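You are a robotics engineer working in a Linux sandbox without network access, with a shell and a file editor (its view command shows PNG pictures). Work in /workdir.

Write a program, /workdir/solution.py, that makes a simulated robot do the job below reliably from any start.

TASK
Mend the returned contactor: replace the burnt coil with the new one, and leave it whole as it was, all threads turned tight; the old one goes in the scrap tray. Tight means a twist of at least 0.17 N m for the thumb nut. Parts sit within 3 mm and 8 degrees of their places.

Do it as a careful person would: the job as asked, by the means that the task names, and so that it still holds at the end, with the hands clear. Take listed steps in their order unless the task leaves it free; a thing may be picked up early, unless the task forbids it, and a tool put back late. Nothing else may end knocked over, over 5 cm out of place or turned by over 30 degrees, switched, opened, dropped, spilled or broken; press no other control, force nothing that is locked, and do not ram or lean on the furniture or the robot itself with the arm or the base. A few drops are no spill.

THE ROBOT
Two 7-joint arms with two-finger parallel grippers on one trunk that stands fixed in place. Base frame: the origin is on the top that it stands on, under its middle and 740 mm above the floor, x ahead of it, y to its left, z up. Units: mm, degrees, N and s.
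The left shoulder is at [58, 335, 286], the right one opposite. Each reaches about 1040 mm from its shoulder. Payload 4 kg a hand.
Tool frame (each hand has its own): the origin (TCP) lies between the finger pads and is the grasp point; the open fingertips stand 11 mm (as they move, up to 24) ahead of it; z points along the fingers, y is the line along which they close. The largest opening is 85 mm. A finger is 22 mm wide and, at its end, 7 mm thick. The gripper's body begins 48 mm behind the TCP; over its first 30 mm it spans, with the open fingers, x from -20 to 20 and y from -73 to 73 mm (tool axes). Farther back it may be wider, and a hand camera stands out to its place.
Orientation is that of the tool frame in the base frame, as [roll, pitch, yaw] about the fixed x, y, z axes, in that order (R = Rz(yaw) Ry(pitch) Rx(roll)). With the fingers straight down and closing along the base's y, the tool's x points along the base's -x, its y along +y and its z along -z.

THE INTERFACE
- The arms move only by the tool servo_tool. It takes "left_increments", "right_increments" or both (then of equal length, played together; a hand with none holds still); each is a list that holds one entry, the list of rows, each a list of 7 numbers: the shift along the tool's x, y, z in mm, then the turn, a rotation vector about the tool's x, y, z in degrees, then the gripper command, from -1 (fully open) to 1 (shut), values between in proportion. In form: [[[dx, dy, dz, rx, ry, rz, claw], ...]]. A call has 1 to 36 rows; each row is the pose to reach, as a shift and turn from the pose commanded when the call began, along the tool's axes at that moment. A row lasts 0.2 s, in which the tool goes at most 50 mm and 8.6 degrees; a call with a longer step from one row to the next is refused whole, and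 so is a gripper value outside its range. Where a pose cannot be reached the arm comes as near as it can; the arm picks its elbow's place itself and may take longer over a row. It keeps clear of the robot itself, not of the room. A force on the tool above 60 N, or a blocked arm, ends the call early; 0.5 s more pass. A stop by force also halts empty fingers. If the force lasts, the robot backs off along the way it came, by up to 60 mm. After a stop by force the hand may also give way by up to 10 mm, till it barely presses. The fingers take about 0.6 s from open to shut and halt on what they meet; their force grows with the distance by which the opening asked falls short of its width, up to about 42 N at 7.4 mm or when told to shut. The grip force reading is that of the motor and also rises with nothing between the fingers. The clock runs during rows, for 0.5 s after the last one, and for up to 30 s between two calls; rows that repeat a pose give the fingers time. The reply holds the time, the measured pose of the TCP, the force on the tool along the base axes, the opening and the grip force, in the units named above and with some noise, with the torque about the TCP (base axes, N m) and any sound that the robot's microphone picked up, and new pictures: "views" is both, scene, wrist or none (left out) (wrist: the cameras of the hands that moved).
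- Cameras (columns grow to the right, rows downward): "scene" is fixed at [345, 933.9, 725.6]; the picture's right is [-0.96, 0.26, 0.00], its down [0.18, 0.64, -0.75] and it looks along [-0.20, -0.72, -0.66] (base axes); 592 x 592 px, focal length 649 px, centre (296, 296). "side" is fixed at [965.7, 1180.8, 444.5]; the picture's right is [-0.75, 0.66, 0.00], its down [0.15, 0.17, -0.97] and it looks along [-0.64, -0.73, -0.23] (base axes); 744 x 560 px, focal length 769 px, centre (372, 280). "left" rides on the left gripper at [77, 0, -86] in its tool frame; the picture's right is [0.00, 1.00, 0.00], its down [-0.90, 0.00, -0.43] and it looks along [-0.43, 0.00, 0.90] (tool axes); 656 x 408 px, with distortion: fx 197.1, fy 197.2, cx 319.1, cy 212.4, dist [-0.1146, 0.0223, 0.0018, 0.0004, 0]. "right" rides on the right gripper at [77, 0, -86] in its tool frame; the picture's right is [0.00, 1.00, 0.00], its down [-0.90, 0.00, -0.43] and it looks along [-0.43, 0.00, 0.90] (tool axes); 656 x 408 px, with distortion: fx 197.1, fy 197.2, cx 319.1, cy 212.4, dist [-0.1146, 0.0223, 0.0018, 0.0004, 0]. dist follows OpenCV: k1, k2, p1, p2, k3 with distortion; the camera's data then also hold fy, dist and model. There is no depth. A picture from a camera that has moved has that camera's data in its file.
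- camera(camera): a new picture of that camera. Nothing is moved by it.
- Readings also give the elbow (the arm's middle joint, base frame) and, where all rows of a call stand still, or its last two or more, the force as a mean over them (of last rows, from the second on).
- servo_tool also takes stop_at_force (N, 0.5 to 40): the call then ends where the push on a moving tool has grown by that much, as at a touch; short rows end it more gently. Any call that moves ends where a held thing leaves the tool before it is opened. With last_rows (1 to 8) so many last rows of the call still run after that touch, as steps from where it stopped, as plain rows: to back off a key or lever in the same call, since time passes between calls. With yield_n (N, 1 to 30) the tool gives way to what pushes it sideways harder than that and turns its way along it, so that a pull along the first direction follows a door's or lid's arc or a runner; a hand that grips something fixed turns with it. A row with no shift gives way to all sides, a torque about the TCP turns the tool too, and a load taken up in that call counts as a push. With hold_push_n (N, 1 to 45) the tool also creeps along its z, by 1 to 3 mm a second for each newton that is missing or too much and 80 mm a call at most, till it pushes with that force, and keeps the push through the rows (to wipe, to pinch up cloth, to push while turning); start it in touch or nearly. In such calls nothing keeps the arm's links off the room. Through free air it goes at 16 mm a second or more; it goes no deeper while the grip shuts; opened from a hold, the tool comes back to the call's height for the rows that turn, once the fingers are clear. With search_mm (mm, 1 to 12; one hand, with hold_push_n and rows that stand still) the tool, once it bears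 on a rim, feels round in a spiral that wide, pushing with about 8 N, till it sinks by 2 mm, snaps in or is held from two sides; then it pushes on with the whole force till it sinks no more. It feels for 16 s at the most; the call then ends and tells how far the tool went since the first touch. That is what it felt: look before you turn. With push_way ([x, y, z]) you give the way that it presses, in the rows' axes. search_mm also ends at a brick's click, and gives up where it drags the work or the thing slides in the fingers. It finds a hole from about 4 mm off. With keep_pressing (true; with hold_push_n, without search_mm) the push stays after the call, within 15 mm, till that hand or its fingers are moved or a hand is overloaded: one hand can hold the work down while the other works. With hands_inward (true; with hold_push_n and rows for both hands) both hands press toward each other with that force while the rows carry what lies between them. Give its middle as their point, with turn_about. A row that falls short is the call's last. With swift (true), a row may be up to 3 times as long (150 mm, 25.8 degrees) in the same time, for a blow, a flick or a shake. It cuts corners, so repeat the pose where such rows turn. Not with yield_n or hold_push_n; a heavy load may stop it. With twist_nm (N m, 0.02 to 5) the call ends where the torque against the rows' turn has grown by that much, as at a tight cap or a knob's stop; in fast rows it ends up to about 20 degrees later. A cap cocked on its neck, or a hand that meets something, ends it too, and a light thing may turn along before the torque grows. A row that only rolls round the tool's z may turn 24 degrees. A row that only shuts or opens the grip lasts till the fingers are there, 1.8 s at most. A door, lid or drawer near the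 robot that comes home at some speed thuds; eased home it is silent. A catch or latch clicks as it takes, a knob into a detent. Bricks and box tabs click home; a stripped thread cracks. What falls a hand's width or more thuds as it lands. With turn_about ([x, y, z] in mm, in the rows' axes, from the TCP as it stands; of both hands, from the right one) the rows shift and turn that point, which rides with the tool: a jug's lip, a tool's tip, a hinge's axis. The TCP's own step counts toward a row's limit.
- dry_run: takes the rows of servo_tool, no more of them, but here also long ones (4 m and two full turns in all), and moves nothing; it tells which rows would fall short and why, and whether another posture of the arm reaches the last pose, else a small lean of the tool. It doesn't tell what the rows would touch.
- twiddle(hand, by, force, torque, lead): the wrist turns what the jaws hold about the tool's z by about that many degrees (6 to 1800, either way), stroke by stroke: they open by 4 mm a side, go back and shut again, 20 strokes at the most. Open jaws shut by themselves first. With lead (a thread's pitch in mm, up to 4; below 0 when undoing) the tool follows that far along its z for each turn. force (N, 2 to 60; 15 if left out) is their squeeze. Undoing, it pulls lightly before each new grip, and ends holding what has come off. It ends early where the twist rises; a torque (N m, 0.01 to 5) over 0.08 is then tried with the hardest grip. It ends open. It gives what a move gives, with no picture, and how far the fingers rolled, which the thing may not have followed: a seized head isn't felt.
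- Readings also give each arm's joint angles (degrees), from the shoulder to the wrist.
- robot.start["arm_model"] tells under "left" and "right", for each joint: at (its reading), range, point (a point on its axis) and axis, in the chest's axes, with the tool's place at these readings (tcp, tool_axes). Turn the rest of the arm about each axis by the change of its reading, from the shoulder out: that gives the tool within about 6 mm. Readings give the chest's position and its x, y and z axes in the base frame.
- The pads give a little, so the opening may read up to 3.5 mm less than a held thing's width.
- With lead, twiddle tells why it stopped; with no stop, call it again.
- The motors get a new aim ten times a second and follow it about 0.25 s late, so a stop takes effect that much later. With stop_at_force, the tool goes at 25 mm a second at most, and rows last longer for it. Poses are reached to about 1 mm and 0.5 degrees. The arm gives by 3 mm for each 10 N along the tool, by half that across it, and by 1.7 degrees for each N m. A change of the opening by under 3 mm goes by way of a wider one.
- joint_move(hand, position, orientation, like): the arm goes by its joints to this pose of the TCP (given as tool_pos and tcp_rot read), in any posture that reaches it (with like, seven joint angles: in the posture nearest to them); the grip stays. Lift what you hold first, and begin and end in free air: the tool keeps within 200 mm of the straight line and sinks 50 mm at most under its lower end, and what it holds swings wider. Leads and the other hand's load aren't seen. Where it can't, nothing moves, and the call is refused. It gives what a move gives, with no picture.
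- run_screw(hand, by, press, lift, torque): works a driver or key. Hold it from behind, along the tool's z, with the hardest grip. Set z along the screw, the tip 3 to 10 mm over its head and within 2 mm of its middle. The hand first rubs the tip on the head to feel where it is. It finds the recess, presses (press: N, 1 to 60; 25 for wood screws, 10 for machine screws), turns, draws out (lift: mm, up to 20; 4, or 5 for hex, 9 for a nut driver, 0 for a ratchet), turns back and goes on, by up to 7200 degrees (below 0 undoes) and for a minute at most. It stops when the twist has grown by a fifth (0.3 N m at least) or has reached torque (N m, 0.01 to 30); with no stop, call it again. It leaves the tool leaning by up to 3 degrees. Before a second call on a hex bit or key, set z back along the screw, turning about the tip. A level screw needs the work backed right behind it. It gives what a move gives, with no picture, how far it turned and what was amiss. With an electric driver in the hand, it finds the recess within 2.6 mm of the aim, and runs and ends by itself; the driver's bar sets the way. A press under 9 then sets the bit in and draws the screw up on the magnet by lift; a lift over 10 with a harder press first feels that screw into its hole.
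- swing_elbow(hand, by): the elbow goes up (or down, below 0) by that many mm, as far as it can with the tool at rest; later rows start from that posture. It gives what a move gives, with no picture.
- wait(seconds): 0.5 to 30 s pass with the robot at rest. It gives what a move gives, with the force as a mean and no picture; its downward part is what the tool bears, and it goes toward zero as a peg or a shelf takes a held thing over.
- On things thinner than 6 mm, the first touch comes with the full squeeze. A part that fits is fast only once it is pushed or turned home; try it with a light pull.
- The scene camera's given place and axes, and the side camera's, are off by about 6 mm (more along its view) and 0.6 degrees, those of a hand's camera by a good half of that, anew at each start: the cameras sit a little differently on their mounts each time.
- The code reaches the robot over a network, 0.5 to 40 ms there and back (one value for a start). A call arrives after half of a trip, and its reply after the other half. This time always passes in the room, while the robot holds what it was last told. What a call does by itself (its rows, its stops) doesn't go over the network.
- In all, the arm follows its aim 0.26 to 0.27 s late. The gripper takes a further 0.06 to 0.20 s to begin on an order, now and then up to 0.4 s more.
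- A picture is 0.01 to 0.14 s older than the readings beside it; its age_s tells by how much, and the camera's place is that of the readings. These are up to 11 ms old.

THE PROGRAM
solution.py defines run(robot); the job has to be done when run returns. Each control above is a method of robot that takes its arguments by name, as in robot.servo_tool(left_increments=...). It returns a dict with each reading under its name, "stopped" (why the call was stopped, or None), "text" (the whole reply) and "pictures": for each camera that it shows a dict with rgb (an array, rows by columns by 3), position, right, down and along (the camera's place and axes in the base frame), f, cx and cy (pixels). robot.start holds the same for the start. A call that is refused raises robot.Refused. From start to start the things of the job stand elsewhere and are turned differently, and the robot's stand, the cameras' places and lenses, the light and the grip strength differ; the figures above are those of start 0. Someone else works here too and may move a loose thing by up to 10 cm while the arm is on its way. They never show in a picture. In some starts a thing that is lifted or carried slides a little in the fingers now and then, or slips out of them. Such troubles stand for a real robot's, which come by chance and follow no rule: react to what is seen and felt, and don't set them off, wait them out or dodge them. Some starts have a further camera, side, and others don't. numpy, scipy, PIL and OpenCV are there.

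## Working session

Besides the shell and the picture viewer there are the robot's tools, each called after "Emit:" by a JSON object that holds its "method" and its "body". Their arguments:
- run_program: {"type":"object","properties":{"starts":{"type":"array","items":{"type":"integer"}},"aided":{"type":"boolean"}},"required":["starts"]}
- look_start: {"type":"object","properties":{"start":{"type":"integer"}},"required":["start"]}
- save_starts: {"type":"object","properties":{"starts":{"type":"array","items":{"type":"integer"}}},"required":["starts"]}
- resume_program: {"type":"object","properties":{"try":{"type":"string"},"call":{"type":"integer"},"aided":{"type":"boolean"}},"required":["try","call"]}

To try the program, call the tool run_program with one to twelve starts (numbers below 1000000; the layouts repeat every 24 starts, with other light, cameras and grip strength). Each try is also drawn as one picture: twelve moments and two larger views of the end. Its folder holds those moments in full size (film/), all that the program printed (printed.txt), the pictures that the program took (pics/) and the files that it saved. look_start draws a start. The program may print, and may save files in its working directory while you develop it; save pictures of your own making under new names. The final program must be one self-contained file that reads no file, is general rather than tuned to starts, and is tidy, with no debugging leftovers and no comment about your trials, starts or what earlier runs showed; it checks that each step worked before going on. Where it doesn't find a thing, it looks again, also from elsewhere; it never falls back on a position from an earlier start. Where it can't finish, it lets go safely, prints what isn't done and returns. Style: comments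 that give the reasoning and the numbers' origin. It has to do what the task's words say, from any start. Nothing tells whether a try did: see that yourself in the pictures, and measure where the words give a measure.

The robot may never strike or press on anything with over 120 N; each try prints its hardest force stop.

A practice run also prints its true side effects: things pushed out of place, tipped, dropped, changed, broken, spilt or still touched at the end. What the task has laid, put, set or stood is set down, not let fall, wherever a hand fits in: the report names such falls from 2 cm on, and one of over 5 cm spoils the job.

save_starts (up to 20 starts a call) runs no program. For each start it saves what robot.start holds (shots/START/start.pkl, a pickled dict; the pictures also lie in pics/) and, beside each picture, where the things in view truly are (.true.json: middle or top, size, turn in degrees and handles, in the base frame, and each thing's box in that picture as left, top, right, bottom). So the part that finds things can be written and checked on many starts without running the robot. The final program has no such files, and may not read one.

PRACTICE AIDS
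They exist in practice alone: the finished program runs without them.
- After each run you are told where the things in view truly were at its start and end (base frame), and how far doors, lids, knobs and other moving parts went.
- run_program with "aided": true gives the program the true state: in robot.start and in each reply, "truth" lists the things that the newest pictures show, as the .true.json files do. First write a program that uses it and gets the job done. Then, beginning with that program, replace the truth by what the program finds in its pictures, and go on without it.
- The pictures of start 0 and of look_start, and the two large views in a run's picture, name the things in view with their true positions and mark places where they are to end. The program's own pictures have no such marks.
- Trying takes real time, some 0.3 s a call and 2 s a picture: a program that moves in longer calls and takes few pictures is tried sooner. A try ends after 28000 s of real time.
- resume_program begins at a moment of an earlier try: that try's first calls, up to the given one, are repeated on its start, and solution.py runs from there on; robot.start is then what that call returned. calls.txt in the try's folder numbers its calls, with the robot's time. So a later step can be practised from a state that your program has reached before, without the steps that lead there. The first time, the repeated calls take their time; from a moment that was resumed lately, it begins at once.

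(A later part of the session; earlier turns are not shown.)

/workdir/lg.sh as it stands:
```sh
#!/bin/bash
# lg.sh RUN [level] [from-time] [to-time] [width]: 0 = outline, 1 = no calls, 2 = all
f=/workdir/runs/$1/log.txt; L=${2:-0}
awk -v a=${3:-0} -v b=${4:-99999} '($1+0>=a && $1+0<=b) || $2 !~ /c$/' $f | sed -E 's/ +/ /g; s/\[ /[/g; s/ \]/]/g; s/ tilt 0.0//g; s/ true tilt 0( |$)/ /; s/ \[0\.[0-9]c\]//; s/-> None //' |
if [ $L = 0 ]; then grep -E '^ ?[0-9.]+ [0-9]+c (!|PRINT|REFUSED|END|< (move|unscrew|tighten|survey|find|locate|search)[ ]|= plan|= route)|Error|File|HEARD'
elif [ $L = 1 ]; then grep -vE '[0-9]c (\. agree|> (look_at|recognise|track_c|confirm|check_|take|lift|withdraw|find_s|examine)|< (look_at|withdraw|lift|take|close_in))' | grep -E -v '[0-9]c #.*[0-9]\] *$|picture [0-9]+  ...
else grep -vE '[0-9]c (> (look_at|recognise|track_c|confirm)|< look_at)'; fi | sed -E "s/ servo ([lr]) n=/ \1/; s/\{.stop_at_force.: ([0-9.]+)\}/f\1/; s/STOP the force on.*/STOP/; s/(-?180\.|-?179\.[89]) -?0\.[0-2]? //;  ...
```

```bash
cd /workdir && sed -n 381,730p src/f_job.py
```

```text
        seen = self.check_hold(arm, arm.look())
        sag = clear - apply(part.pose, part.shape.hull)[:, 2].min() if seen else SLIDE
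        if sag > 3:
            arm.slide(shifted(arm.aim, sag * Z), 5)

    def check_hold(self, arm, view):
        """Measures how the part sits in the fingers, as it may have slid. Says whether that could be seen."""
        part, tool, others = arm.held, arm.pose, self.cell.things_but()
        view = copy.copy(view)
        view.near = [thing for thing in view.near if thing.name != 'held']

        def refined(slide, turn, spread):
            part.pose = shifted(turned(tool @ arm.hold, turn * tool[:3, 1], tool[:3, 3]), -slide * Z)
            fit(part, [view], others, spread)
            return self.cell.quality(part, [view], others) - abs(turn) / 600, part.pose

        results = [refined(slide, 0, PINCHED) for slide in (0, 5)]
        if max(score for score, _ in results) < part.enough + 0.05:
            results += [refined(slide, turn, SWUNG) for slide in range(0, SLIDE, 7) for turn in (0, -15, 15, -30, 30)]
        score, pose = max(results, key=lambda result: result[0])
        if score > 0.8 * SEEN:
            arm.hold = inv(tool) @ pose
        part.pose = tool @ arm.hold
        return score > 0.8 * SEEN

    def release(self, arm):
        part, arm.held = arm.held, None
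        arm.set_fingers(self.grasp.opening)
        return part

    def set_down(self, part, step, in_tray):
        cell, arm = self.cell, step.grasp.arm
        goal, tray = step.goal, cell.tray.pose
        arm.travel(shifted(goal @ inv(arm.hold), LIFT * Z))
        view = arm.look()
        leeway = 6 if self.check_hold(arm, view) else SLIDE + 10
        if in_tray:
            cell.confirm(cell.tray, [view])
            goal = cell.tray.pose @ inv(tray) @ goal
        tool = goal @ inv(arm.hold)
        arm.slide(shifted(tool, (arm.aim[2, 3] - tool[2, 3]) * Z), 5)
        touched = arm.slide(shifted(tool, (leeway - 1) * Z), 5, force=4) or arm.slide(shifted(tool, -leeway * Z), 1, force=3)
        if not touched or arm.pose[2, 3] - tool[2, 3] > leeway:
            arm.slide(shifted(arm.aim, 35 * Z), 10)
            self.planner.bad_spots.append(goal[:3, 3])
            cell.tray.sure &= not in_tray
            raise Mishap(f'the place for the {part.name} is not clear')
        self.release(arm)
        place = apply(part.fallen(part.pose), part.shape.centre) * (1, 1, 0) + 4 * in_tray * Z
        part.pose = resting(part, part.settled(part.pose[:3, :3]), place)
        arm.slide(backed(arm.aim, APPROACH), 15)
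        with contextlib.suppress(Mishap):
            cell.confirm(part, [arm.look()])

    def insert(self, part, step):
        """Lowers the held part into its place, feeling round if it catches."""
        cell, arm = self.cell, step.grasp.arm
        turn = frame(R=(inv(cell.housing.pose) @ step.goal)[:3, :3])

        def tool_at(rise):
            return shifted(cell.housing.pose @ part.seat @ turn @ inv(arm.hold), rise * Z)

        # A part is tight on the stud only after turning; till then it rests on the thread's start.
        home, clear = THREAD * (part.shape is NUT), 132 - part.seat[2, 3]
        # From straight above, the held part hides much of the housing.
        views = [arm.look()] if arm.try_travel(tool_at(clear + 5) @ frame(-50 * X)) else []
        arm.travel(tool_at(clear))
        views.append(arm.look())
        if not self.check_hold(arm, views[-1]) or tilt_of(arm.hold @ self.grasp.pose) > 6:
            raise Mishap(f'the {part.name} has shifted in the fingers')
        cell.track_contactor(views)
        arm.slide(tool_at(clear), 5)
        rise = part.entry + 3
        try:
            if arm.slide(tool_at(rise), 5, force=5):
                raise Mishap(f'the {part.name} met something above its place')
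            views.append(arm.look())
            self.check_hold(arm, views[-1])
            cell.track_contactor(views)
            arm.slide(tool_at(rise), 1)
            for width in (1.5, 1.5, 2.5, 2.5, 0):
                arm.slide(tool_at(home - 3), 1.2, force=3)
                if part.pose[2, 3] - part.seat[2, 3] < home + 2:
                    break
                if not width:
                    raise Mishap(f'the {part.name} does not go in')
                self.feel_in(arm, width)
        except Mishap:
            if arm.held:
                arm.slide(shifted(arm.aim, (clear + part.seat[2, 3] - part.pose[2, 3]) * Z), 5)
            raise
        self.release(arm)
        part.fitted = shifted(part.seat @ turn, home * Z)
        cell.place_housing(cell.housing.pose)
        arm.slide(shifted(arm.aim, (165 - arm.aim[2, 3]) * Z), 12)
        self.check_seat(part, arm)

    @staticmethod
    def feel_in(arm, width):
        """Circles out and back under a push too light to drag the jig, which slides at 8 N."""
        radii = width * np.minimum(np.linspace(0.3, 1.1, 30), np.linspace(5, 0, 30))
        arm.send([[*(rot(50 * k * Z) @ X * r)[:2], 0, 0, 0, 0.5 * r * np.sin(0.6 * k), arm.opening]
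                  for k, r in enumerate(radii)], hold_push_n=3)

    def check_seat(self, part, arm):
        cell, view = self.cell, arm.look()
        cell.track_contactor([view])
        seat, others, scores = part.pose, cell.things_but(part), []
        # One picture fixes a pose only loosely, so it counts as askew only if that fits clearly better.
        for spread, reaches in (((0.7, 0.7, 0.7, 0.7, 0.7, 2), (3, 2, 2)), ((2, 2, 2, 3, 3, 3), (6, 4, 3, 2, 2))):
            part.pose = seat
            fit(part, [view], others, spread, reaches)
            scores.append(cell.quality(part, [view], others))
        off, part.pose = inv(seat) @ part.pose, seat
        if max(scores) < SEEN or scores[1] > scores[0] + 0.08 and (norm(off[:3, 3]) > 3 or tilt_of(off) > 6):
            part.sure = False
            cell.locate(part)
            turns = [angle_between(part.pose[:3, 0], seat[:3, :3] @ rot(turn * Z) @ X) for turn in range(0, 360, part.symmetry)]
            if part.fitted is None or norm((part.pose - seat)[:3, 3]) > 2.5 or part.shape is not NUT and min(turns) > 6:
                raise Mishap(f'the {part.name} does not sit right')
            part.pose, part.fitted = seat, inv(cell.housing.pose) @ seat

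    def nudge(self, part):
        """Slides a part out of a tight spot, with less force than would drag the jig."""
        nudge = self.planner.nudge(part)
        if not nudge:
            return
        arm, tool, shift, on_top = nudge
        arm.set_fingers(0)
        arm.travel(backed(tool, APPROACH))
        self.measure(part, arm)
        part.sure = False
        if not on_top:
            if not arm.slide(tool, 4, force=4):
                arm.slide(shifted(tool, shift), 3, force=5)
        elif arm.slide(shifted(tool, 4 * Z), 4, force=3) or arm.slide(shifted(tool, -8 * Z), 1, force=3):
            arm.slide(shifted(arm.aim, shift), 3, hold_push_n=4, push_way=(-arm.aim[2, :3]).tolist())
        arm.slide(shifted(backed(arm.aim, 12), -2 * unit(shift)), 4)

    def next_step(self, part, where, holder=None):
        held = self.grasp._replace(pose=inv(holder.hold)) if holder else None
        step = self.planner.plan(part, where, held)
        if not step:
            if not holder and part.fitted is None:
                self.nudge(part)
            # What was barred may have come free, and the part may not lie as was thought.
            self.planner.bad_spots.clear()
            for arm in self.cell.arms:
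                arm.barred.clear()
            part.sure = bool(holder)
            raise Mishap(f'there is no way to move the {part.name}')
        return step

    def move(self, part, where):
        """Takes a part 'aside', into the 'tray' or to its 'seat', by as many steps as that needs."""
        cell = self.cell
        for _ in range(8):
            arm = next((arm for arm in cell.arms if arm.held), None)
            if where == 'tray' and not cell.tray.sure:
                self.find(cell.tray)
            if not arm and not part.sure:
                cell.locate(part)
            if where == 'aside' and not arm and not cell.on_jig(part, 15) and part.centre[2] < 55:
                return
            if arm and where == 'seat':    # it would not go in, so it is gripped anew
                self.set_down(part, self.next_step(part, 'aside', arm), False)
                continue
            step = self.next_step(part, where, arm)
            if not arm:
                self.pick(part, step.grasp)
            if step.last and where == 'seat':
                return self.insert(part, step)
            self.set_down(part, step, step.last and where == 'tray')
            if step.last and where == 'tray':
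                if not part.sure:
                    cell.locate(part)
                if (np.abs(apply(inv(cell.tray.pose), part.centre)) < (68, 53, 32)).all():
                    return
        raise Mishap(f'the {part.name} could not be brought to its place')

    def find(self, item):
        cell = self.cell
        if item.pose is None or not cell.examine(item, item.centre, cell.things_but(item)):
            item.pose = None
            cell.search(item)

    # -- the thumb nuts -------------------------------------------------------------

    def nut_grasp(self, nut):
        """The grasp in the middle of the longest stroke that the arm has room for, and that stroke."""
        arm, width = self.cell.worker, width_across(NUT, Y)
        grasps = np.array([frame(nut.grip, down(heading)) for heading in range(0, 360, 6)])
        tools = nut.pose @ grasps
        _, _, roll, room = arm.posture(tools)
        gap = arm.clearance(tools, width + 10, self.planner.obstacles(nut, True))
        free = (room > 0) & (np.abs(roll) < 155) & (gap > 2)
        run = max((list(run) for ok, run in itertools.groupby(np.argsort(roll), free.__getitem__) if ok),
                  key=len, default=[])
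        if not run:
            raise Mishap('there is no room to turn a thumb nut')
        while len(run) > 37:    # 216 degrees, there and back, fit into one call
            run.pop(0 if abs(roll[run[0]]) > abs(roll[run[-1]]) else -1)
        # Only the robot itself makes a run short, and there the servo knows best how far it can go.
        return Grasp(arm, grasps[run[len(run) // 2]], width, width + 14, 0), max(72.0, 12.0 * ((len(run) - 1) // 2))

    def start_turning(self, nut, way):
        """Puts the open fingers round the nut, rolled back for a stroke. Returns the grasp and the stroke."""
        grasp, angle = self.nut_grasp(nut)
        self.close_in(nut, grasp)
        back, ahead = (grasp.arm.room_to_roll(side * way * angle / 2) for side in (-1, 1))
        if way * (ahead - back) < 20:
            raise Mishap('there is no room to turn a thumb nut')
        grasp.arm.roll(back)
        return grasp._replace(pose=grasp.pose @ frame(R=rot(back * Z))), abs(ahead - back)

    def stroke(self, nut, arm, angle, stride=24, **options):
        """Grips the nut, turns it by the angle (clockwise above zero), lets go and turns back."""
        shut, wide = width_across(NUT, Y) - 6, width_across(NUT, Y) + 10
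        turns = np.linspace(0, angle, int(np.ceil(abs(angle) / stride)) + 1)
        raised = nut.fitted[2, 3] - nut.seat[2, 3]
        sink = raised - np.clip(raised - turns / 360, 0, THREAD)
        rows = [[0, 0, z, 0, 0, turn, shut] for z, turn in zip(sink, turns)]
        rows.append(rows[-1])
        back = np.linspace(angle, 0, int(np.ceil(abs(angle) / 24)) + 1)
        rows += [[0, 0, sink[-1], 0, 0, turn, wide] for turn in back]
        stopped = arm.send(rows, **options)
        if not stopped:
            nut.fitted = shifted(nut.fitted, -sink[-1] * Z)
            nut.pose = self.cell.housing.pose @ nut.fitted
        return stopped

    def unscrew(self, nut):
        cell = self.cell
        if not nut.sure:
            cell.locate(nut)
        if nut.fitted is None:
            return
        grasp, angle = self.start_turning(nut, -1)
        arm = grasp.arm
        left = 360 * (THREAD - (nut.fitted[2, 3] - nut.seat[2, 3]) + 0.5)
        for _ in range(8):
            while left > 1:
                if self.stroke(nut, arm, -min(angle, left)):
                    raise Mishap('the hand was stopped while undoing a thumb nut')
                left -= min(angle, left)
            # A light pull tells whether it is off its thread; a harder one would lift the housing.
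            tool = arm.aim
            self.take(nut, grasp)
            if not arm.slide(shifted(tool, 5 * Z), 0.5, force=3):
                return self.lift(arm)
            arm.slide(tool, 1)
            self.release(arm)
            left = 360
        raise Stuck('a thumb nut does not come off')

    def tighten(self, nut):
        cell = self.cell
        if not nut.sure:
            cell.locate(nut)
        if nut.fitted is None:
            self.move(nut, 'seat')
        grasp, angle = self.start_turning(nut, 1)
        arm = grasp.arm
        rest, turned_by = arm.reading('ft_torque')[2], 0
        while turned_by < 360 * (THREAD + 4):
            # The stop acts 0.25 s late, so the last turn is taken slowly.
            fast = nut.fitted[2, 3] - nut.seat[2, 3] > 0.6 + angle / 360
            stroke = angle if fast else min(168, max(angle - 30, angle / 2))    # leaves room to draw it up
            start = arm.aim
            turned_by += stroke
            if not self.stroke(nut, arm, stroke, 24 if fast else 7, twist_nm=0.2 if fast else 0.12):
                continue
            if self.draw_up(arm, start, angle, rest):
                break
            arm.set_fingers(grasp.opening)
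            self.roll_to(arm, start)
        else:
            raise Mishap('a thumb nut does not get tight')
        arm.set_fingers(grasp.opening)
        arm.slide(shifted(arm.aim, 40 * Z), 12)
        nut.fitted = frame(nut.seat[:3, 3], nut.fitted[:3, :3])
        self.check_seat(nut, arm)

    def draw_up(self, arm, start, angle, rest):
        """Turns on in small steps with the hardest grip. Says whether the twist reached TIGHT."""
        arm.set_fingers(0)
        left = angle - (rotvec(start[:3, :3].T @ arm.aim[:3, :3])[2] + 30) % 360 + 30
        twists = [0]
        for _ in range(int(min(left, 45) / 3)):
            arm.send([[0, 0, 0, 0, 0, 3, 0]])
            twists.append(arm.reading('ft_torque')[2] - rest)
            if min(twists[-2:]) > TIGHT:
                return True
        return False

    @staticmethod
    def roll_to(arm, tool):
        """Turns back to the start of a stroke, the way it came."""
        turn = (rotvec(tool[:3, :3].T @ arm.aim[:3, :3])[2] + 30) % 360 - 30
        arm.send([[0, 0, 0, 0, 0, -t, arm.opening] for t in np.linspace(0, turn, 12)])
        arm.slide(tool, 1)

    # -- all of it --------------------------------------------------------------------

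    def tasks(self):
        cell = self.cell
        tasks = [('find the contactor', cell.survey), ('find the new coil', self.find, cell.new_coil)]
        for nut in cell.nuts:
            tasks += [('undo a thumb nut', self.unscrew, nut), ('lay the nut aside', self.move, nut, 'aside')]
        tasks += [('lift off the head', self.move, cell.head, 'aside'),
                  ('lift out the armature', self.move, cell.armature, 'aside'),
                  ('put the burnt coil in the scrap tray', self.move, cell.burnt_coil, 'tray')]
        tasks += [(f'fit the {part.name}', self.move, part, 'seat') for part in (cell.new_coil, cell.armature, cell.head)]
        return tasks + [('put on and tighten a thumb nut', self.tighten, nut) for nut in cell.nuts]

    def let_go(self):
        """Sets down whatever is still held, and raises the hands."""
        cell = self.cell
        for arm in cell.arms:
            with contextlib.suppress(Mishap, Stuck):
                if arm.held:
                    self.set_down(arm.held, self.next_step(arm.held, 'aside', arm), False)
            with contextlib.suppress(Mishap):
                if arm.held:
                    arm.slide(shifted(arm.aim, -arm.aim[2, 3] * Z), 3, force=3)
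                    self.release(arm)
        self.withdraw()
        for arm in cell.arms:
            with contextlib.suppress(Mishap):
                if arm.aim[2, 3] < 220:
                    arm.travel(shifted(arm.aim, (240 - arm.aim[2, 3]) * Z))


def run(robot):
    job = Job(robot)
    tasks = job.tasks()
    try:
        while tasks:
            job.persist(*tasks[0][1:], tries=12)
            tasks.pop(0)
        print('The contactor is mended.')
    except (Stuck, robot.Refused) as reason:
        print(f'Stopped: {reason}. Not done: ' + '; '.join(task[0] for task in tasks) + '.')
    job.let_go()
```

```bash
cd /workdir && ./lg.sh 031_start12 0 | head -120
```

```text
 72.8 23c < survey housing: c=[328.6 342.9 62.] yaw -135.1 | err [-0.4 -0.1 0.] dyaw -0.1 [21.9c]
 89.2 25c < find new coil: c=[253.1 442.4 14.6] yaw 149.2 tilt 1.1 | err [0. 0.4 -1.4] dyaw 0.2 [1.7c]
 197.3 26c < unscrew thumb nut: c=[305. 318.6 138.4] yaw -135.2 tilt 0.2 | err [0. -0.4 0.4] dyaw 112.8
 197.3 26c = plan(thumb nut, aside, Grasp(left at [-0.4 -0. 26.9] y=[0.4 -0.9 0.] z=[0. -0. -1.] w=24.7 o=39)) -> Step(Grasp(left at [-0.4 -0. 26.9] y=[0.4 -0.9 0.] z=[0. -0. -1.] w=24.7 o=3
 212.6 26c < move thumb nut: c=[471.6 456.7 8.5] yaw -105.6 | err [-0.4 0.7 -0.5] dyaw 121.4
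 308.8 27c < unscrew thumb nut: c=[352.2 366.5 139.2] yaw -135.0 tilt 0.2 | err [-0.8 -0.5 0.2] dyaw 104.0 true tilt 1
 308.8 27c = plan(thumb nut, aside, Grasp(left at [-0.5 0. 26.3] y=[0.6 -0.8 0.] z=[0. -0. -1.] w=24.7 o=39)) -> Step(Grasp(left at [-0.5 0. 26.3] y=[0.6 -0.8 0.] z=[0. -0. -1.] w=24.7 o=39)
 322.7 27c < move thumb nut: c=[311.2 161.2 8.6] yaw -165.7 | err [-0.8 0.2 -0.4] dyaw 104.3
 322.7 27c = plan(head, aside, None) -> Step(Grasp(left at [0. 0. 36.] y=[0. -1. 0.] z=[0. 0. -1.] w=56.2 o=78) -> [682.6 497.1 0.] yaw -135.4 last=True) head: c=[329.2 342.8 79.1] yaw -134.
 353.3 29c < move head: c=[682.5 496.2 23.1] yaw -135.1 | err [-0.5 -0.8 0.1] dyaw -0.1 [2.2c]
 353.3 29c = plan(armature, aside, None) -> Step(Grasp(left at [0. 0. 40.] y=[0. -1. 0.] z=[0. 0. -1.] w=45.6 o=68) -> [342. 526.5 0.] yaw -105.0 last=True) armature: c=[327.9 342.6 70.1] ya
 380.6 30c < move armature: c=[342.2 526.1 21.1] yaw -105.3 | err [-0.8 0.1 0.1] dyaw -0.3
 399.0 30c < find scrap tray: c=[97.5 118. 15.] yaw 59.7 | err [-0.5 1. -0.] dyaw 179.7
 399.0 31c = plan(burnt coil, tray, None) -> Step(Grasp(left at [0. -1.5 33.] y=[0. 1. 0.] z=[0. 0. -1.] w=45.0 o=67) -> [95.2 120.7 7.7] yaw 104.9 tilt 12.0 last=True) burnt coil: c=[327.3 
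 429.8 31c ! confirm Mishap the burnt coil is not where it was
 453.4 32c < locate burnt coil: c=[98.8 111.4 19.5] yaw 107.1 | err [-0.2 -0.6 -0.5] dyaw 1.1 [1.0c]
 453.4 32c < move burnt coil: c=[98.8 111.4 19.5] yaw 107.1 | err [-0.2 -0.6 -0.5] dyaw 1.1 [2.3c]
 453.4 34c = plan(new coil, seat, None) -> Step(Grasp(left at [0. -3.5 27.5] y=[-1. -0. -0.] z=[0. 0.3 -1.] w=36.0 o=58) -> [242.3 61.5 0.1] yaw 44.9 last=False) new coil: c=[253.1 442.4 14.
 503.4 35c = plan(new coil, seat, None) -> Step(Grasp(left at [0. -1.5 33.] y=[0. 1. 0.] z=[0. 0. -1.] w=45.0 o=67) -> [329. 342.7 25.] yaw -135.1 last=True) new coil: c=[244.1 60. 15.5] yaw
 541.5 36c < move new coil: c=[327.4 344. 40.5] yaw -135.1 | err [0.4 0. -0.5] dyaw -0.1 [4.1c]
 541.5 37c = plan(armature, seat, None) -> Step(Grasp(left at [0. 0. 40.] y=[0. 1. 0.] z=[0. 0. -1.] w=45.6 o=68) -> [328.4 343. 49.] yaw -135.1 last=True) armature: c=[342.2 526.1 21.1] yaw
 556.2 37c #235 l16 [-222.4 10.7 -82.7 0. -0.3 29.8] -> [328.9 370.2 176.1] [54.7] F [-0.3 0.5 0.6] T 0.01 w 33.2 0.2 q [11 128 46 -44] el5 STOP stopped in row 13 (left hand): the held thing
 556.2 37c ! insert Mishap a part slipped out of the fingers
 556.2 37c ! move Mishap a part slipped out of the fingers
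 556.2 37c PRINT Trying again: a part slipped out of the fingers.
 600.5 44c < search armature: c=[505.5 416.3 20.] yaw 23.0 tilt 143.6 | err [-0.5 0.3 1.] dyaw 0.0 true tilt 144 [3.0c]
 600.5 44c < locate armature: c=[505.5 416.3 20.] yaw 23.0 tilt 143.6 | err [-0.5 0.3 1.] dyaw 0.0 true tilt 144 [6.6c]
 600.5 45c = plan(armature, seat, None) -> Step(Grasp(left at [14.8 0. 23.] y=[0. 1. 0.] z=[-0.9 0. 0.4] w=45.6 o=68) -> [347.9 506.5 25.7] yaw 164.2 tilt 90.0 last=False) armature: c=[505.5
 614.7 45c ! close_in Mishap the fingers met something beside the armature
 614.7 45c ! move Mishap the fingers met something beside the armature
 614.7 45c PRINT Trying again: the fingers met something beside the armature.
 629.9 46c < locate armature: c=[504.5 412.4 18.9] yaw 24.5 tilt 144.7 | err [-0.5 0.4 -0.1] dyaw 0.5 true tilt 144 [1.3c]
 629.9 48c = plan(armature, seat, None) -> Step(Grasp(left at [15.7 0. 17.9] y=[0. 1. 0.] z=[-0.9 0. 0.4] w=45.6 o=68) -> [357.3 512. 25.7] yaw 164.2 tilt 90.0 last=False) armature: c=[504.5
 644.6 48c ! close_in Mishap the fingers met something beside the armature
 644.6 48c ! move Mishap the fingers met something beside the armature
 644.6 48c PRINT Trying again: the fingers met something beside the armature.
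 660.8 49c < locate armature: c=[504.6 412.4 18.5] yaw 24.6 tilt 144.2 | err [-0.4 0.4 -0.5] dyaw -0.4 true tilt 144 [1.3c]
 660.8 50c = plan(armature, seat, None) -> Step(Grasp(left at [15.8 0. 18.] y=[0. 1. 0.] z=[-0.9 0. 0.4] w=45.6 o=68) -> [357.3 512. 25.7] yaw 164.2 tilt 90.0 last=False) armature: c=[504.6 
 675.5 51c ! close_in Mishap the armature has shifted
 675.5 51c ! move Mishap the armature has shifted
 675.5 51c PRINT Trying again: the armature has shifted.
 681.5 52c = plan(armature, seat, None) -> Step(Grasp(left at [15.8 0. 18.] y=[0. 1. 0.] z=[-0.9 0. 0.4] w=45.6 o=68) -> [357.3 512. 25.7] yaw 164.2 tilt 90.0 last=False) armature: c=[500.2 
 688.5 52c ! close_in Mishap the fingers met something beside the armature
 688.5 52c ! move Mishap the fingers met something beside the armature
 688.5 52c PRINT Trying again: the fingers met something beside the armature.
 704.4 53c < locate armature: c=[504. 411.6 18.3] yaw 26.4 tilt 144.1 | err [-0. -0.4 -0.7] dyaw -0.6 true tilt 144 [1.1c]
 704.4 54c = plan(armature, seat, None) -> Step(Grasp(left at [15.8 0. 18.] y=[0. 1. 0.] z=[-0.9 0. 0.4] w=45.6 o=68) -> [347.9 506.5 25.7] yaw 164.2 tilt 90.0 last=False) armature: c=[504. 
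 736.2 56c = plan(armature, seat, None) -> Step(Grasp(left at [7. 0. 38.2] y=[0. 1. 0.] z=[-0.6 0. -0.8] w=45.6 o=68) -> [342.4 526.9 0.] yaw -44.8 last=False) armature: c=[343.1 527.5 25.7]
 762.7 56c = plan(armature, seat, None) -> Step(Grasp(left at [0. 0. 40.] y=[0. -1. 0.] z=[0. 0. -1.] w=45.6 o=68) -> [328.4 343. 49.] yaw -135.1 last=True) armature: c=[341.3 525.9 21.1] ya
 806.3 58c < move armature: c=[327.7 342.1 70.1] yaw -134.9 | err [-0.3 0.1 0.1] dyaw 0.1 [5.4c]
 806.3 58c = plan(head, seat, None) -> Step(Grasp(left at [0. 0. 36.] y=[0. -1. 0.] z=[0. 0. -1.] w=56.2 o=78) -> [327.7 342.1 56.] yaw -134.9 last=True) head: c=[682.5 496.2 23.1] yaw -135.
 839.6 60c < move head: c=[327.8 342.2 79.1] yaw -135.0 | err [-0.2 0.2 0.1] dyaw -0.0 [2.0c]
 839.6 60c = plan(thumb nut, seat, None) -> Step(Grasp(left at [0. 0. 27.5] y=[1. -0. 0.] z=[0. 0. -1.] w=24.7 o=47) -> [303.7 318.2 102.] yaw -135.0 last=True) thumb nut: c=[471.6 456.7 8.5
 847.4 60c ! confirm Mishap the thumb nut is not where it was
 847.4 60c ! close_in Mishap the thumb nut is not where it was
 847.4 60c ! move Mishap the thumb nut is not where it was
 847.4 60c ! tighten Mishap the thumb nut is not where it was
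 847.4 60c PRINT Trying again: the thumb nut is not where it was.
 858.9 62c < locate thumb nut: c=[509.3 446.8 14.] yaw -110.7 tilt 131.6 | err [-4.7 -0.2 3.] dyaw 105.3 true tilt 52 [1.9c]
 858.9 63c = plan(thumb nut, seat, None) -> Step(Grasp(left at [-7.9 -15.8 7.9] y=[0.9 -0.4 -0.] z=[0.4 0.9 0.2] w=24.7 o=47) -> [467.2 435.2 12.3] yaw -161.7 tilt 90.0 last=False) thumb nut
 888.4 65c = plan(thumb nut, seat, None) -> Step(Grasp(left at [-6. -14.4 20.5] y=[-0.9 0.4 0.] z=[0.3 0.8 -0.5] w=24.5 o=46) -> [468.5 428.2 1.4] yaw -105.6 tilt 12.0 last=False) thumb nut:
 923.2 66c ! confirm Mishap the thumb nut is not where it was
 941.8 68c < locate thumb nut: c=[441.9 451.2 8.5] yaw -156.0 tilt 180.0 | err [-0.1 0.2 -0.5] dyaw -140.0 true tilt 180 [1.8c]
 941.8 71c = plan(thumb nut, seat, None) -> Step(Grasp(left at [-6.3 11. -7.8] y=[0.9 0.5 0.] z=[0.4 -0.7 0.6] w=24.7 o=47) -> [467.7 418.9 12.3] yaw 164.9 tilt 90.0 last=False) thumb nut: c
 974.2 73c = plan(thumb nut, seat, None) -> Step(Grasp(left at [-4.3 10.5 25.5] y=[0.9 0.4 -0.] z=[0.2 -0.6 -0.8] w=24.5 o=46) -> [469.9 427.1 0.1] yaw 134.9 last=False) thumb nut: c=[471.1 
1001.9 73c = plan(thumb nut, seat, None) -> Step(Grasp(left at [0. 0. 27.5] y=[0.5 -0.9 0.] z=[0. 0. -1.] w=24.7 o=47) -> [303.7 318.2 102.] yaw 105.0 last=True) thumb nut: c=[469.2 425.5 8.
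1039.4 75c < move thumb nut: c=[304.2 319.2 116.7] yaw 105.0 | err [0.2 0.2 0.7] dyaw 134.0 [13.2c]
1139.2 76c < tighten thumb nut: c=[304.6 319. 110.5] yaw 104.6 | err [0.6 0. 0.5] dyaw 158.6 [16.0c]
1139.2 77c = plan(thumb nut, seat, None) -> Step(Grasp(left at [0. 0. 27.5] y=[-1. 0. 0.] z=[0. 0. -1.] w=24.7 o=47) -> [353. 366.8 102.] yaw -135.4 last=True) thumb nut: c=[311.2 161.2 8.6]
1169.5 78c < move thumb nut: c=[352.3 368. 116.7] yaw -135.1 | err [-0.7 1. 0.7] dyaw 107.9 [1.8c]
1269.0 79c < tighten thumb nut: c=[353. 367.3 110.5] yaw -136.4 | err [-0. 0.3 0.5] dyaw 133.6 [2.7c]
1269.0 79c PRINT The contactor is mended.
1275.3 79c END
```

```bash
cd /workdir && cat src/z_dev.py && cat build.py && cat lg.sh
```

```text
import os, time, pickle, traceback, functools
np.set_printoptions(precision=1, suppress=True, linewidth=200)
_LOG = open('log.txt', 'w', buffering=1)
os.makedirs('keep', exist_ok=True)
_S = dict(depth=0, n=0, pic=0, t=0.0, truth={}, cell=None, stack=[])
_NAMES = {'new coil': 'new coil', 'burnt coil': 'burnt coil', 'armature': 'sprung armature', 'head': 'contact head',
          'thumb nut': 'thumb nut', 'housing': 'magnet housing', 'jig': 'repair jig', 'board': 'spare coil kit board',
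          'scrap tray': 'scrap tray', 'leaflet': 'coil change leaflet'}


def _log(*a):
    print(f"{_S['t']:6.1f} {time.process_time():5.0f}c " + '  ' * _S['depth'] + ' '.join(str(x) for x in a), file=_LOG)


def _p(T):
    if T is None:
        return 'None'
    return f'{T[:3, 3]} yaw {bearing(T[:3, 0]):.1f} tilt {tilt_of(T):.1f}'


def _err(th):
    if th.pose is None:
        return f'{th.name}: unknown'
    ts = _S['truth'].get(_NAMES.get(th.name), [])
    o = f'{th.name}: c={th.centre} yaw {bearing(th.pose[:3, 0]):.1f} tilt {tilt_of(th.pose):.1f}'
    if ts:
        c = th.centre.copy()
        if 'coil' in th.name:
            c = apply(th.pose, th.shape.centre * (1, 1, 0) + 16.5 * Z)
        t = min(ts, key=lambda t: norm(c - t['centre']))
        o += f" | err {c - t['centre']} dyaw {wrap(bearing(th.pose[:3, 0]) - t['yaw']):.1f} true tilt {t['tilt']}"
    return o


def _short(a):
    if isinstance(a, Thing):
        return a.name
    if isinstance(a, Arm):
        return a.name
    if isinstance(a, Step):
        return f'Step({_short(a.grasp)} -> {_p(a.goal)} last={a.last})'
    if isinstance(a, Nudge):
        return f'Nudge({a.arm.name} at {a.tool[:3, 3]} z={a.tool[:3, 2]} x={a.tool[:3, 0]} by {a.shift} top={a.on_top})'
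    if isinstance(a, Grasp):
        return f'Grasp({a.arm.name} at {a.pose[:3, 3]} y={a.pose[:3, 1]} z={a.pose[:3, 2]} w={a.width:.1f} o={a.opening:.0f})'
    if isinstance(a, np.ndarray):
        return _p(a) if a.shape == (4, 4) else str(a) if a.size < 7 else f'arr{a.shape}'
    if isinstance(a, (list, tuple)):
        if a and isinstance(a[0], View):
            return 'views' + str([getattr(v, 'idx', '-') for v in a])
        return '[' + ', '.join(_short(x) for x in a) + ']' if len(a) < 4 else f'list{len(a)}'
    if isinstance(a, View):
        return f"view{getattr(a, 'idx', '-')}"
    if isinstance(a, (float, np.floating)):
        return f'{a:.2f}'
    return str(a)[:60]


def _trace(cls, name, quiet=False):
    f = getattr(cls, name)

    @functools.wraps(f)
    def g(self, *a, **k):
        head = f"{name}({', '.join(_short(x) for x in a)})"
        if not quiet:
            _log('>', head)
            _S['depth'] += 1
        _S['stack'].append(name + ':' + (a[0].name if a and isinstance(a[0], Thing) else ''))
        c0 = time.process_time()
        try:
            r = f(self, *a, **k)
        except Exception as e:
            _S['depth'] -= not quiet
            _S['stack'].pop()
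            _log('!', name, type(e).__name__, e)
            raise
        _S['depth'] -= not quiet
        _S['stack'].pop()
        th = [x for x in a if isinstance(x, Thing)]
        cell = _S['cell']
        extra = ''
        if name in ('track_contactor', 'survey'):
            extra = _err(cell.housing)
        elif name == 'check_hold':
            extra = _err(a[0].held) + f' hold {a[0].hold[:3, 3]} {rotvec(_S["job"].grasp.pose[:3, :3] @ a[0].hold[:3, :3])}'
        elif name == 'find_surroundings':
            for t in (cell.leaflet, cell.tray, cell.board, cell.new_coil):
                _log('   ', _err(t))
        elif th and name not in ('quality', 'candidates', 'recognise'):
            extra = _err(th[0])
        if name == 'candidates':
            r_ = ' '.join(f'{s:.2f}@{p[:2, 3]}/{bearing(p[:3, 0]):.0f}' for s, p in r)
        elif name == 'route':
            r_ = None if r is None else f'{len(r)} legs'
        else:
            r_ = _short(r)
        if name == 'route' and r is not None and time.process_time() - c0 < 1:
            return r
        _log('<' if not quiet else '=', head if quiet else name, '->', r_, extra, f'[{time.process_time() - c0:.1f}c]')
        return r
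    setattr(cls, name, g)


for _n in ('survey', 'find_surroundings', 'look_at', 'recognise', 'examine', 'search', 'locate', 'confirm', 'track_contactor'):
    _trace(Cell, _n)
_trace(Cell, 'candidates', True)
_trace(Arm, 'route', True)
_trace(Planner, 'plan', True)
_trace(Planner, 'nudge', True)
for _n in ('withdraw', 'close_in', 'take', 'lift', 'check_hold', 'set_down', 'insert', 'check_seat', 'move', 'find', 'unscrew',
           'tighten', 'draw_up', 'let_go', 'nudge'):
    _trace(Job, _n)
_agreement = agreement


def agreement(thing, views, others):
    r = _agreement(thing, views, others)
    _log(f'. agree {thing.name} e={r[0]:.2f} c={r[1]:.2f} q={r[0] + r[1] / 2:.2f} at {_p(thing.pose)}')
    return r


_view_init = View.__init__


def _vi(self, picture, *a, **k):
    _view_init(self, picture, *a, **k)
    self.idx = picture.get('idx', '-')


View.__init__ = _vi


def _keep(reply, state):
    if 'truth' in reply:
        seen = {}
        for t in reply['truth']:
            if 'centre' in t:
                seen.setdefault(t['name'], []).append(t)
        _S['truth'].update(seen)
    for name, pic in (reply.get('pictures') or {}).items():
        pic['idx'] = _S['pic']
        cell = _S['cell']
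        d = dict(tag='/'.join(_S['stack'][-2:]), cam=name, pic={**pic, 'rgb': cv2.imencode('.png', np.asarray(pic['rgb']))[1]},
                 truth=reply.get('truth'), reply={k: v for k, v in state.items() if k not in ('pictures', 'truth', 'text')})
        if cell:
            d['poses'] = [(t.name, t.pose) for t in (cell.jig, cell.housing, cell.tray, cell.board, cell.leaflet, *cell.parts)]
            d['fitted'] = [p.fitted for p in cell.parts]
            d['mounts'] = {a.name: (a.camera.mount, a.camera.stiffness) for a in cell.arms}
            d['held'] = {a.name: (cell.parts.index(a.held), a.hold) for a in cell.arms if a.held}
        pickle.dump(d, open(f"keep/{_S['pic']:03d}.pkl", 'wb'))
        _S['pic'] += 1


class _Proxy:
    def __init__(self, robot):
        self._r, self.start, self.Refused = robot, robot.start, robot.Refused
        self._state = dict(robot.start)
        _keep(robot.start, self._state)

    def __getattr__(self, name):
        def call(**k):
            _S['n'] += 1
            if _S['t'] > float(DEV.get('limit', 1500)):
                raise SystemError('dev time limit')
            try:
                r = getattr(self._r, name)(**k)
            except Exception as e:
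                _log('REFUSED', name, e, str(k)[:600])
                raise
            self._state.update(r)
            _S['t'] = r.get('t', _S['t'])
            if name == 'camera':
                _log(f"#{_S['n']} picture {_S['pic']} {k['camera']}")
            else:
                hand = k.get('hand') or (_S['cell'].worker.name if name == 'wait' and _S['cell'].worker else None) or ('left' if 'left_increments' in k else 'right')
                rows = k.get(hand + '_increments', [[]])[0]
                opt = {a: b for a, b in k.items() if 'increments' not in a and a != 'hand'}
                s = self._state
                _log(f"#{_S['n']} {name[:5]} {hand[0]} n={len(rows)} {np.array(rows[-1][:6]) if rows else ''} {opt or ''} ->",
                     np.array(s[hand + '_tool_pos']), np.array(s[hand + '_tcp_rot']), 'F', np.array(s[hand + '_ft_force']),
                     'T', s[hand + '_ft_torque'][2], 'w', s[hand + '_grip_width'], s[hand + '_grip_force'],
                     'q', np.array(s[hand + '_joint angles']).round().astype(int)[[2, 3, 5, 6]], 'el%.0f' % _S['cell'].arms[hand == 'right'].posture(frame(s[hand + '_tool_pos'], Rotation.from_euler('xyz', s[hand + '_tcp_rot'], degrees=True).as_matrix())[None])[0][0].__sub__(s[hand + '_elbow']).__pow__(2).sum() ** .5,
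                     ('STOP ' + r['stopped'][:50]) if r.get('stopped') else '', 'SHORT' if any('out of reach' in a for a in r) else '',
                     ('HEARD ' + str(r['heard'])) if r.get('heard') else '')
            _keep(r, self._state)
            return r
        return call


_job_init, _tasks, _run = Job.__init__, Job.tasks, run


def _ji(self, robot):
    _job_init(self, robot)
    _S['cell'], _S['job'] = self.cell, self


Job.__init__ = _ji
Job.tasks = lambda self: _tasks(self)[:int(DEV.get('tasks', 99))]
if 'extra' in DEV:
    exec(open('/workdir/src/' + DEV['extra']).read())


def print(*a, file=None, _print=print):
    _print(*a, file=file)
    if file is None:
        _log('PRINT', *a)


def run(robot):
    try:
        _run(_Proxy(robot))
    except Exception:
        _log(traceback.format_exc())
        print(traceback.format_exc()[-400:])
    _log('END')
import sys
parts=['a_head','b_models','c_vision','d_arm','e_cell','f_job']
src=''.join(open(f'/workdir/src/{p}.py').read() for p in parts)
if len(sys.argv)>1 and sys.argv[1]=='dev':
    src+='\n\nDEV='+repr(dict(a.split('=',1) for a in sys.argv[2:]))+'\n'+open('/workdir/src/z_dev.py').read()
compile(src,'solution.py','exec')
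open('/workdir/solution.py','w').write(src)
print(len(src.splitlines()),'lines')
#!/bin/bash
# lg.sh RUN [level] [from-time] [to-time] [width]: 0 = outline, 1 = no calls, 2 = all
f=/workdir/runs/$1/log.txt; L=${2:-0}
awk -v a=${3:-0} -v b=${4:-99999} '($1+0>=a && $1+0<=b) || $2 !~ /c$/' $f | sed -E 's/ +/ /g; s/\[ /[/g; s/ \]/]/g; s/ tilt 0.0//g; s/ true tilt 0( |$)/ /; s/ \[0\.[0-9]c\]//; s/-> None //' |
if [ $L = 0 ]; then grep -E '^ ?[0-9.]+ [0-9]+c (!|PRINT|REFUSED|END|< (move|unscrew|tighten|survey|find|locate|search)[ ]|= plan|= route)|Error|File|HEARD'
elif [ $L = 1 ]; then grep -vE '[0-9]c (\. agree|> (look_at|recognise|track_c|confirm|check_|take|lift|withdraw|find_s|examine)|< (look_at|withdraw|lift|take|close_in))' | grep -E -v '[0-9]c #.*[0-9]\] *$|picture [0-9]+ '
else grep -vE '[0-9]c (> (look_at|recognise|track_c|confirm)|< look_at)'; fi | sed -E "s/ servo ([lr]) n=/ \1/; s/\{.stop_at_force.: ([0-9.]+)\}/f\1/; s/STOP the force on.*/STOP/; s/(-?180\.|-?179\.[89]) -?0\.[0-2]? //; s/ -?0\. -?0\. -?0\.\]/]/" | cut -c1-${5:-190}
```

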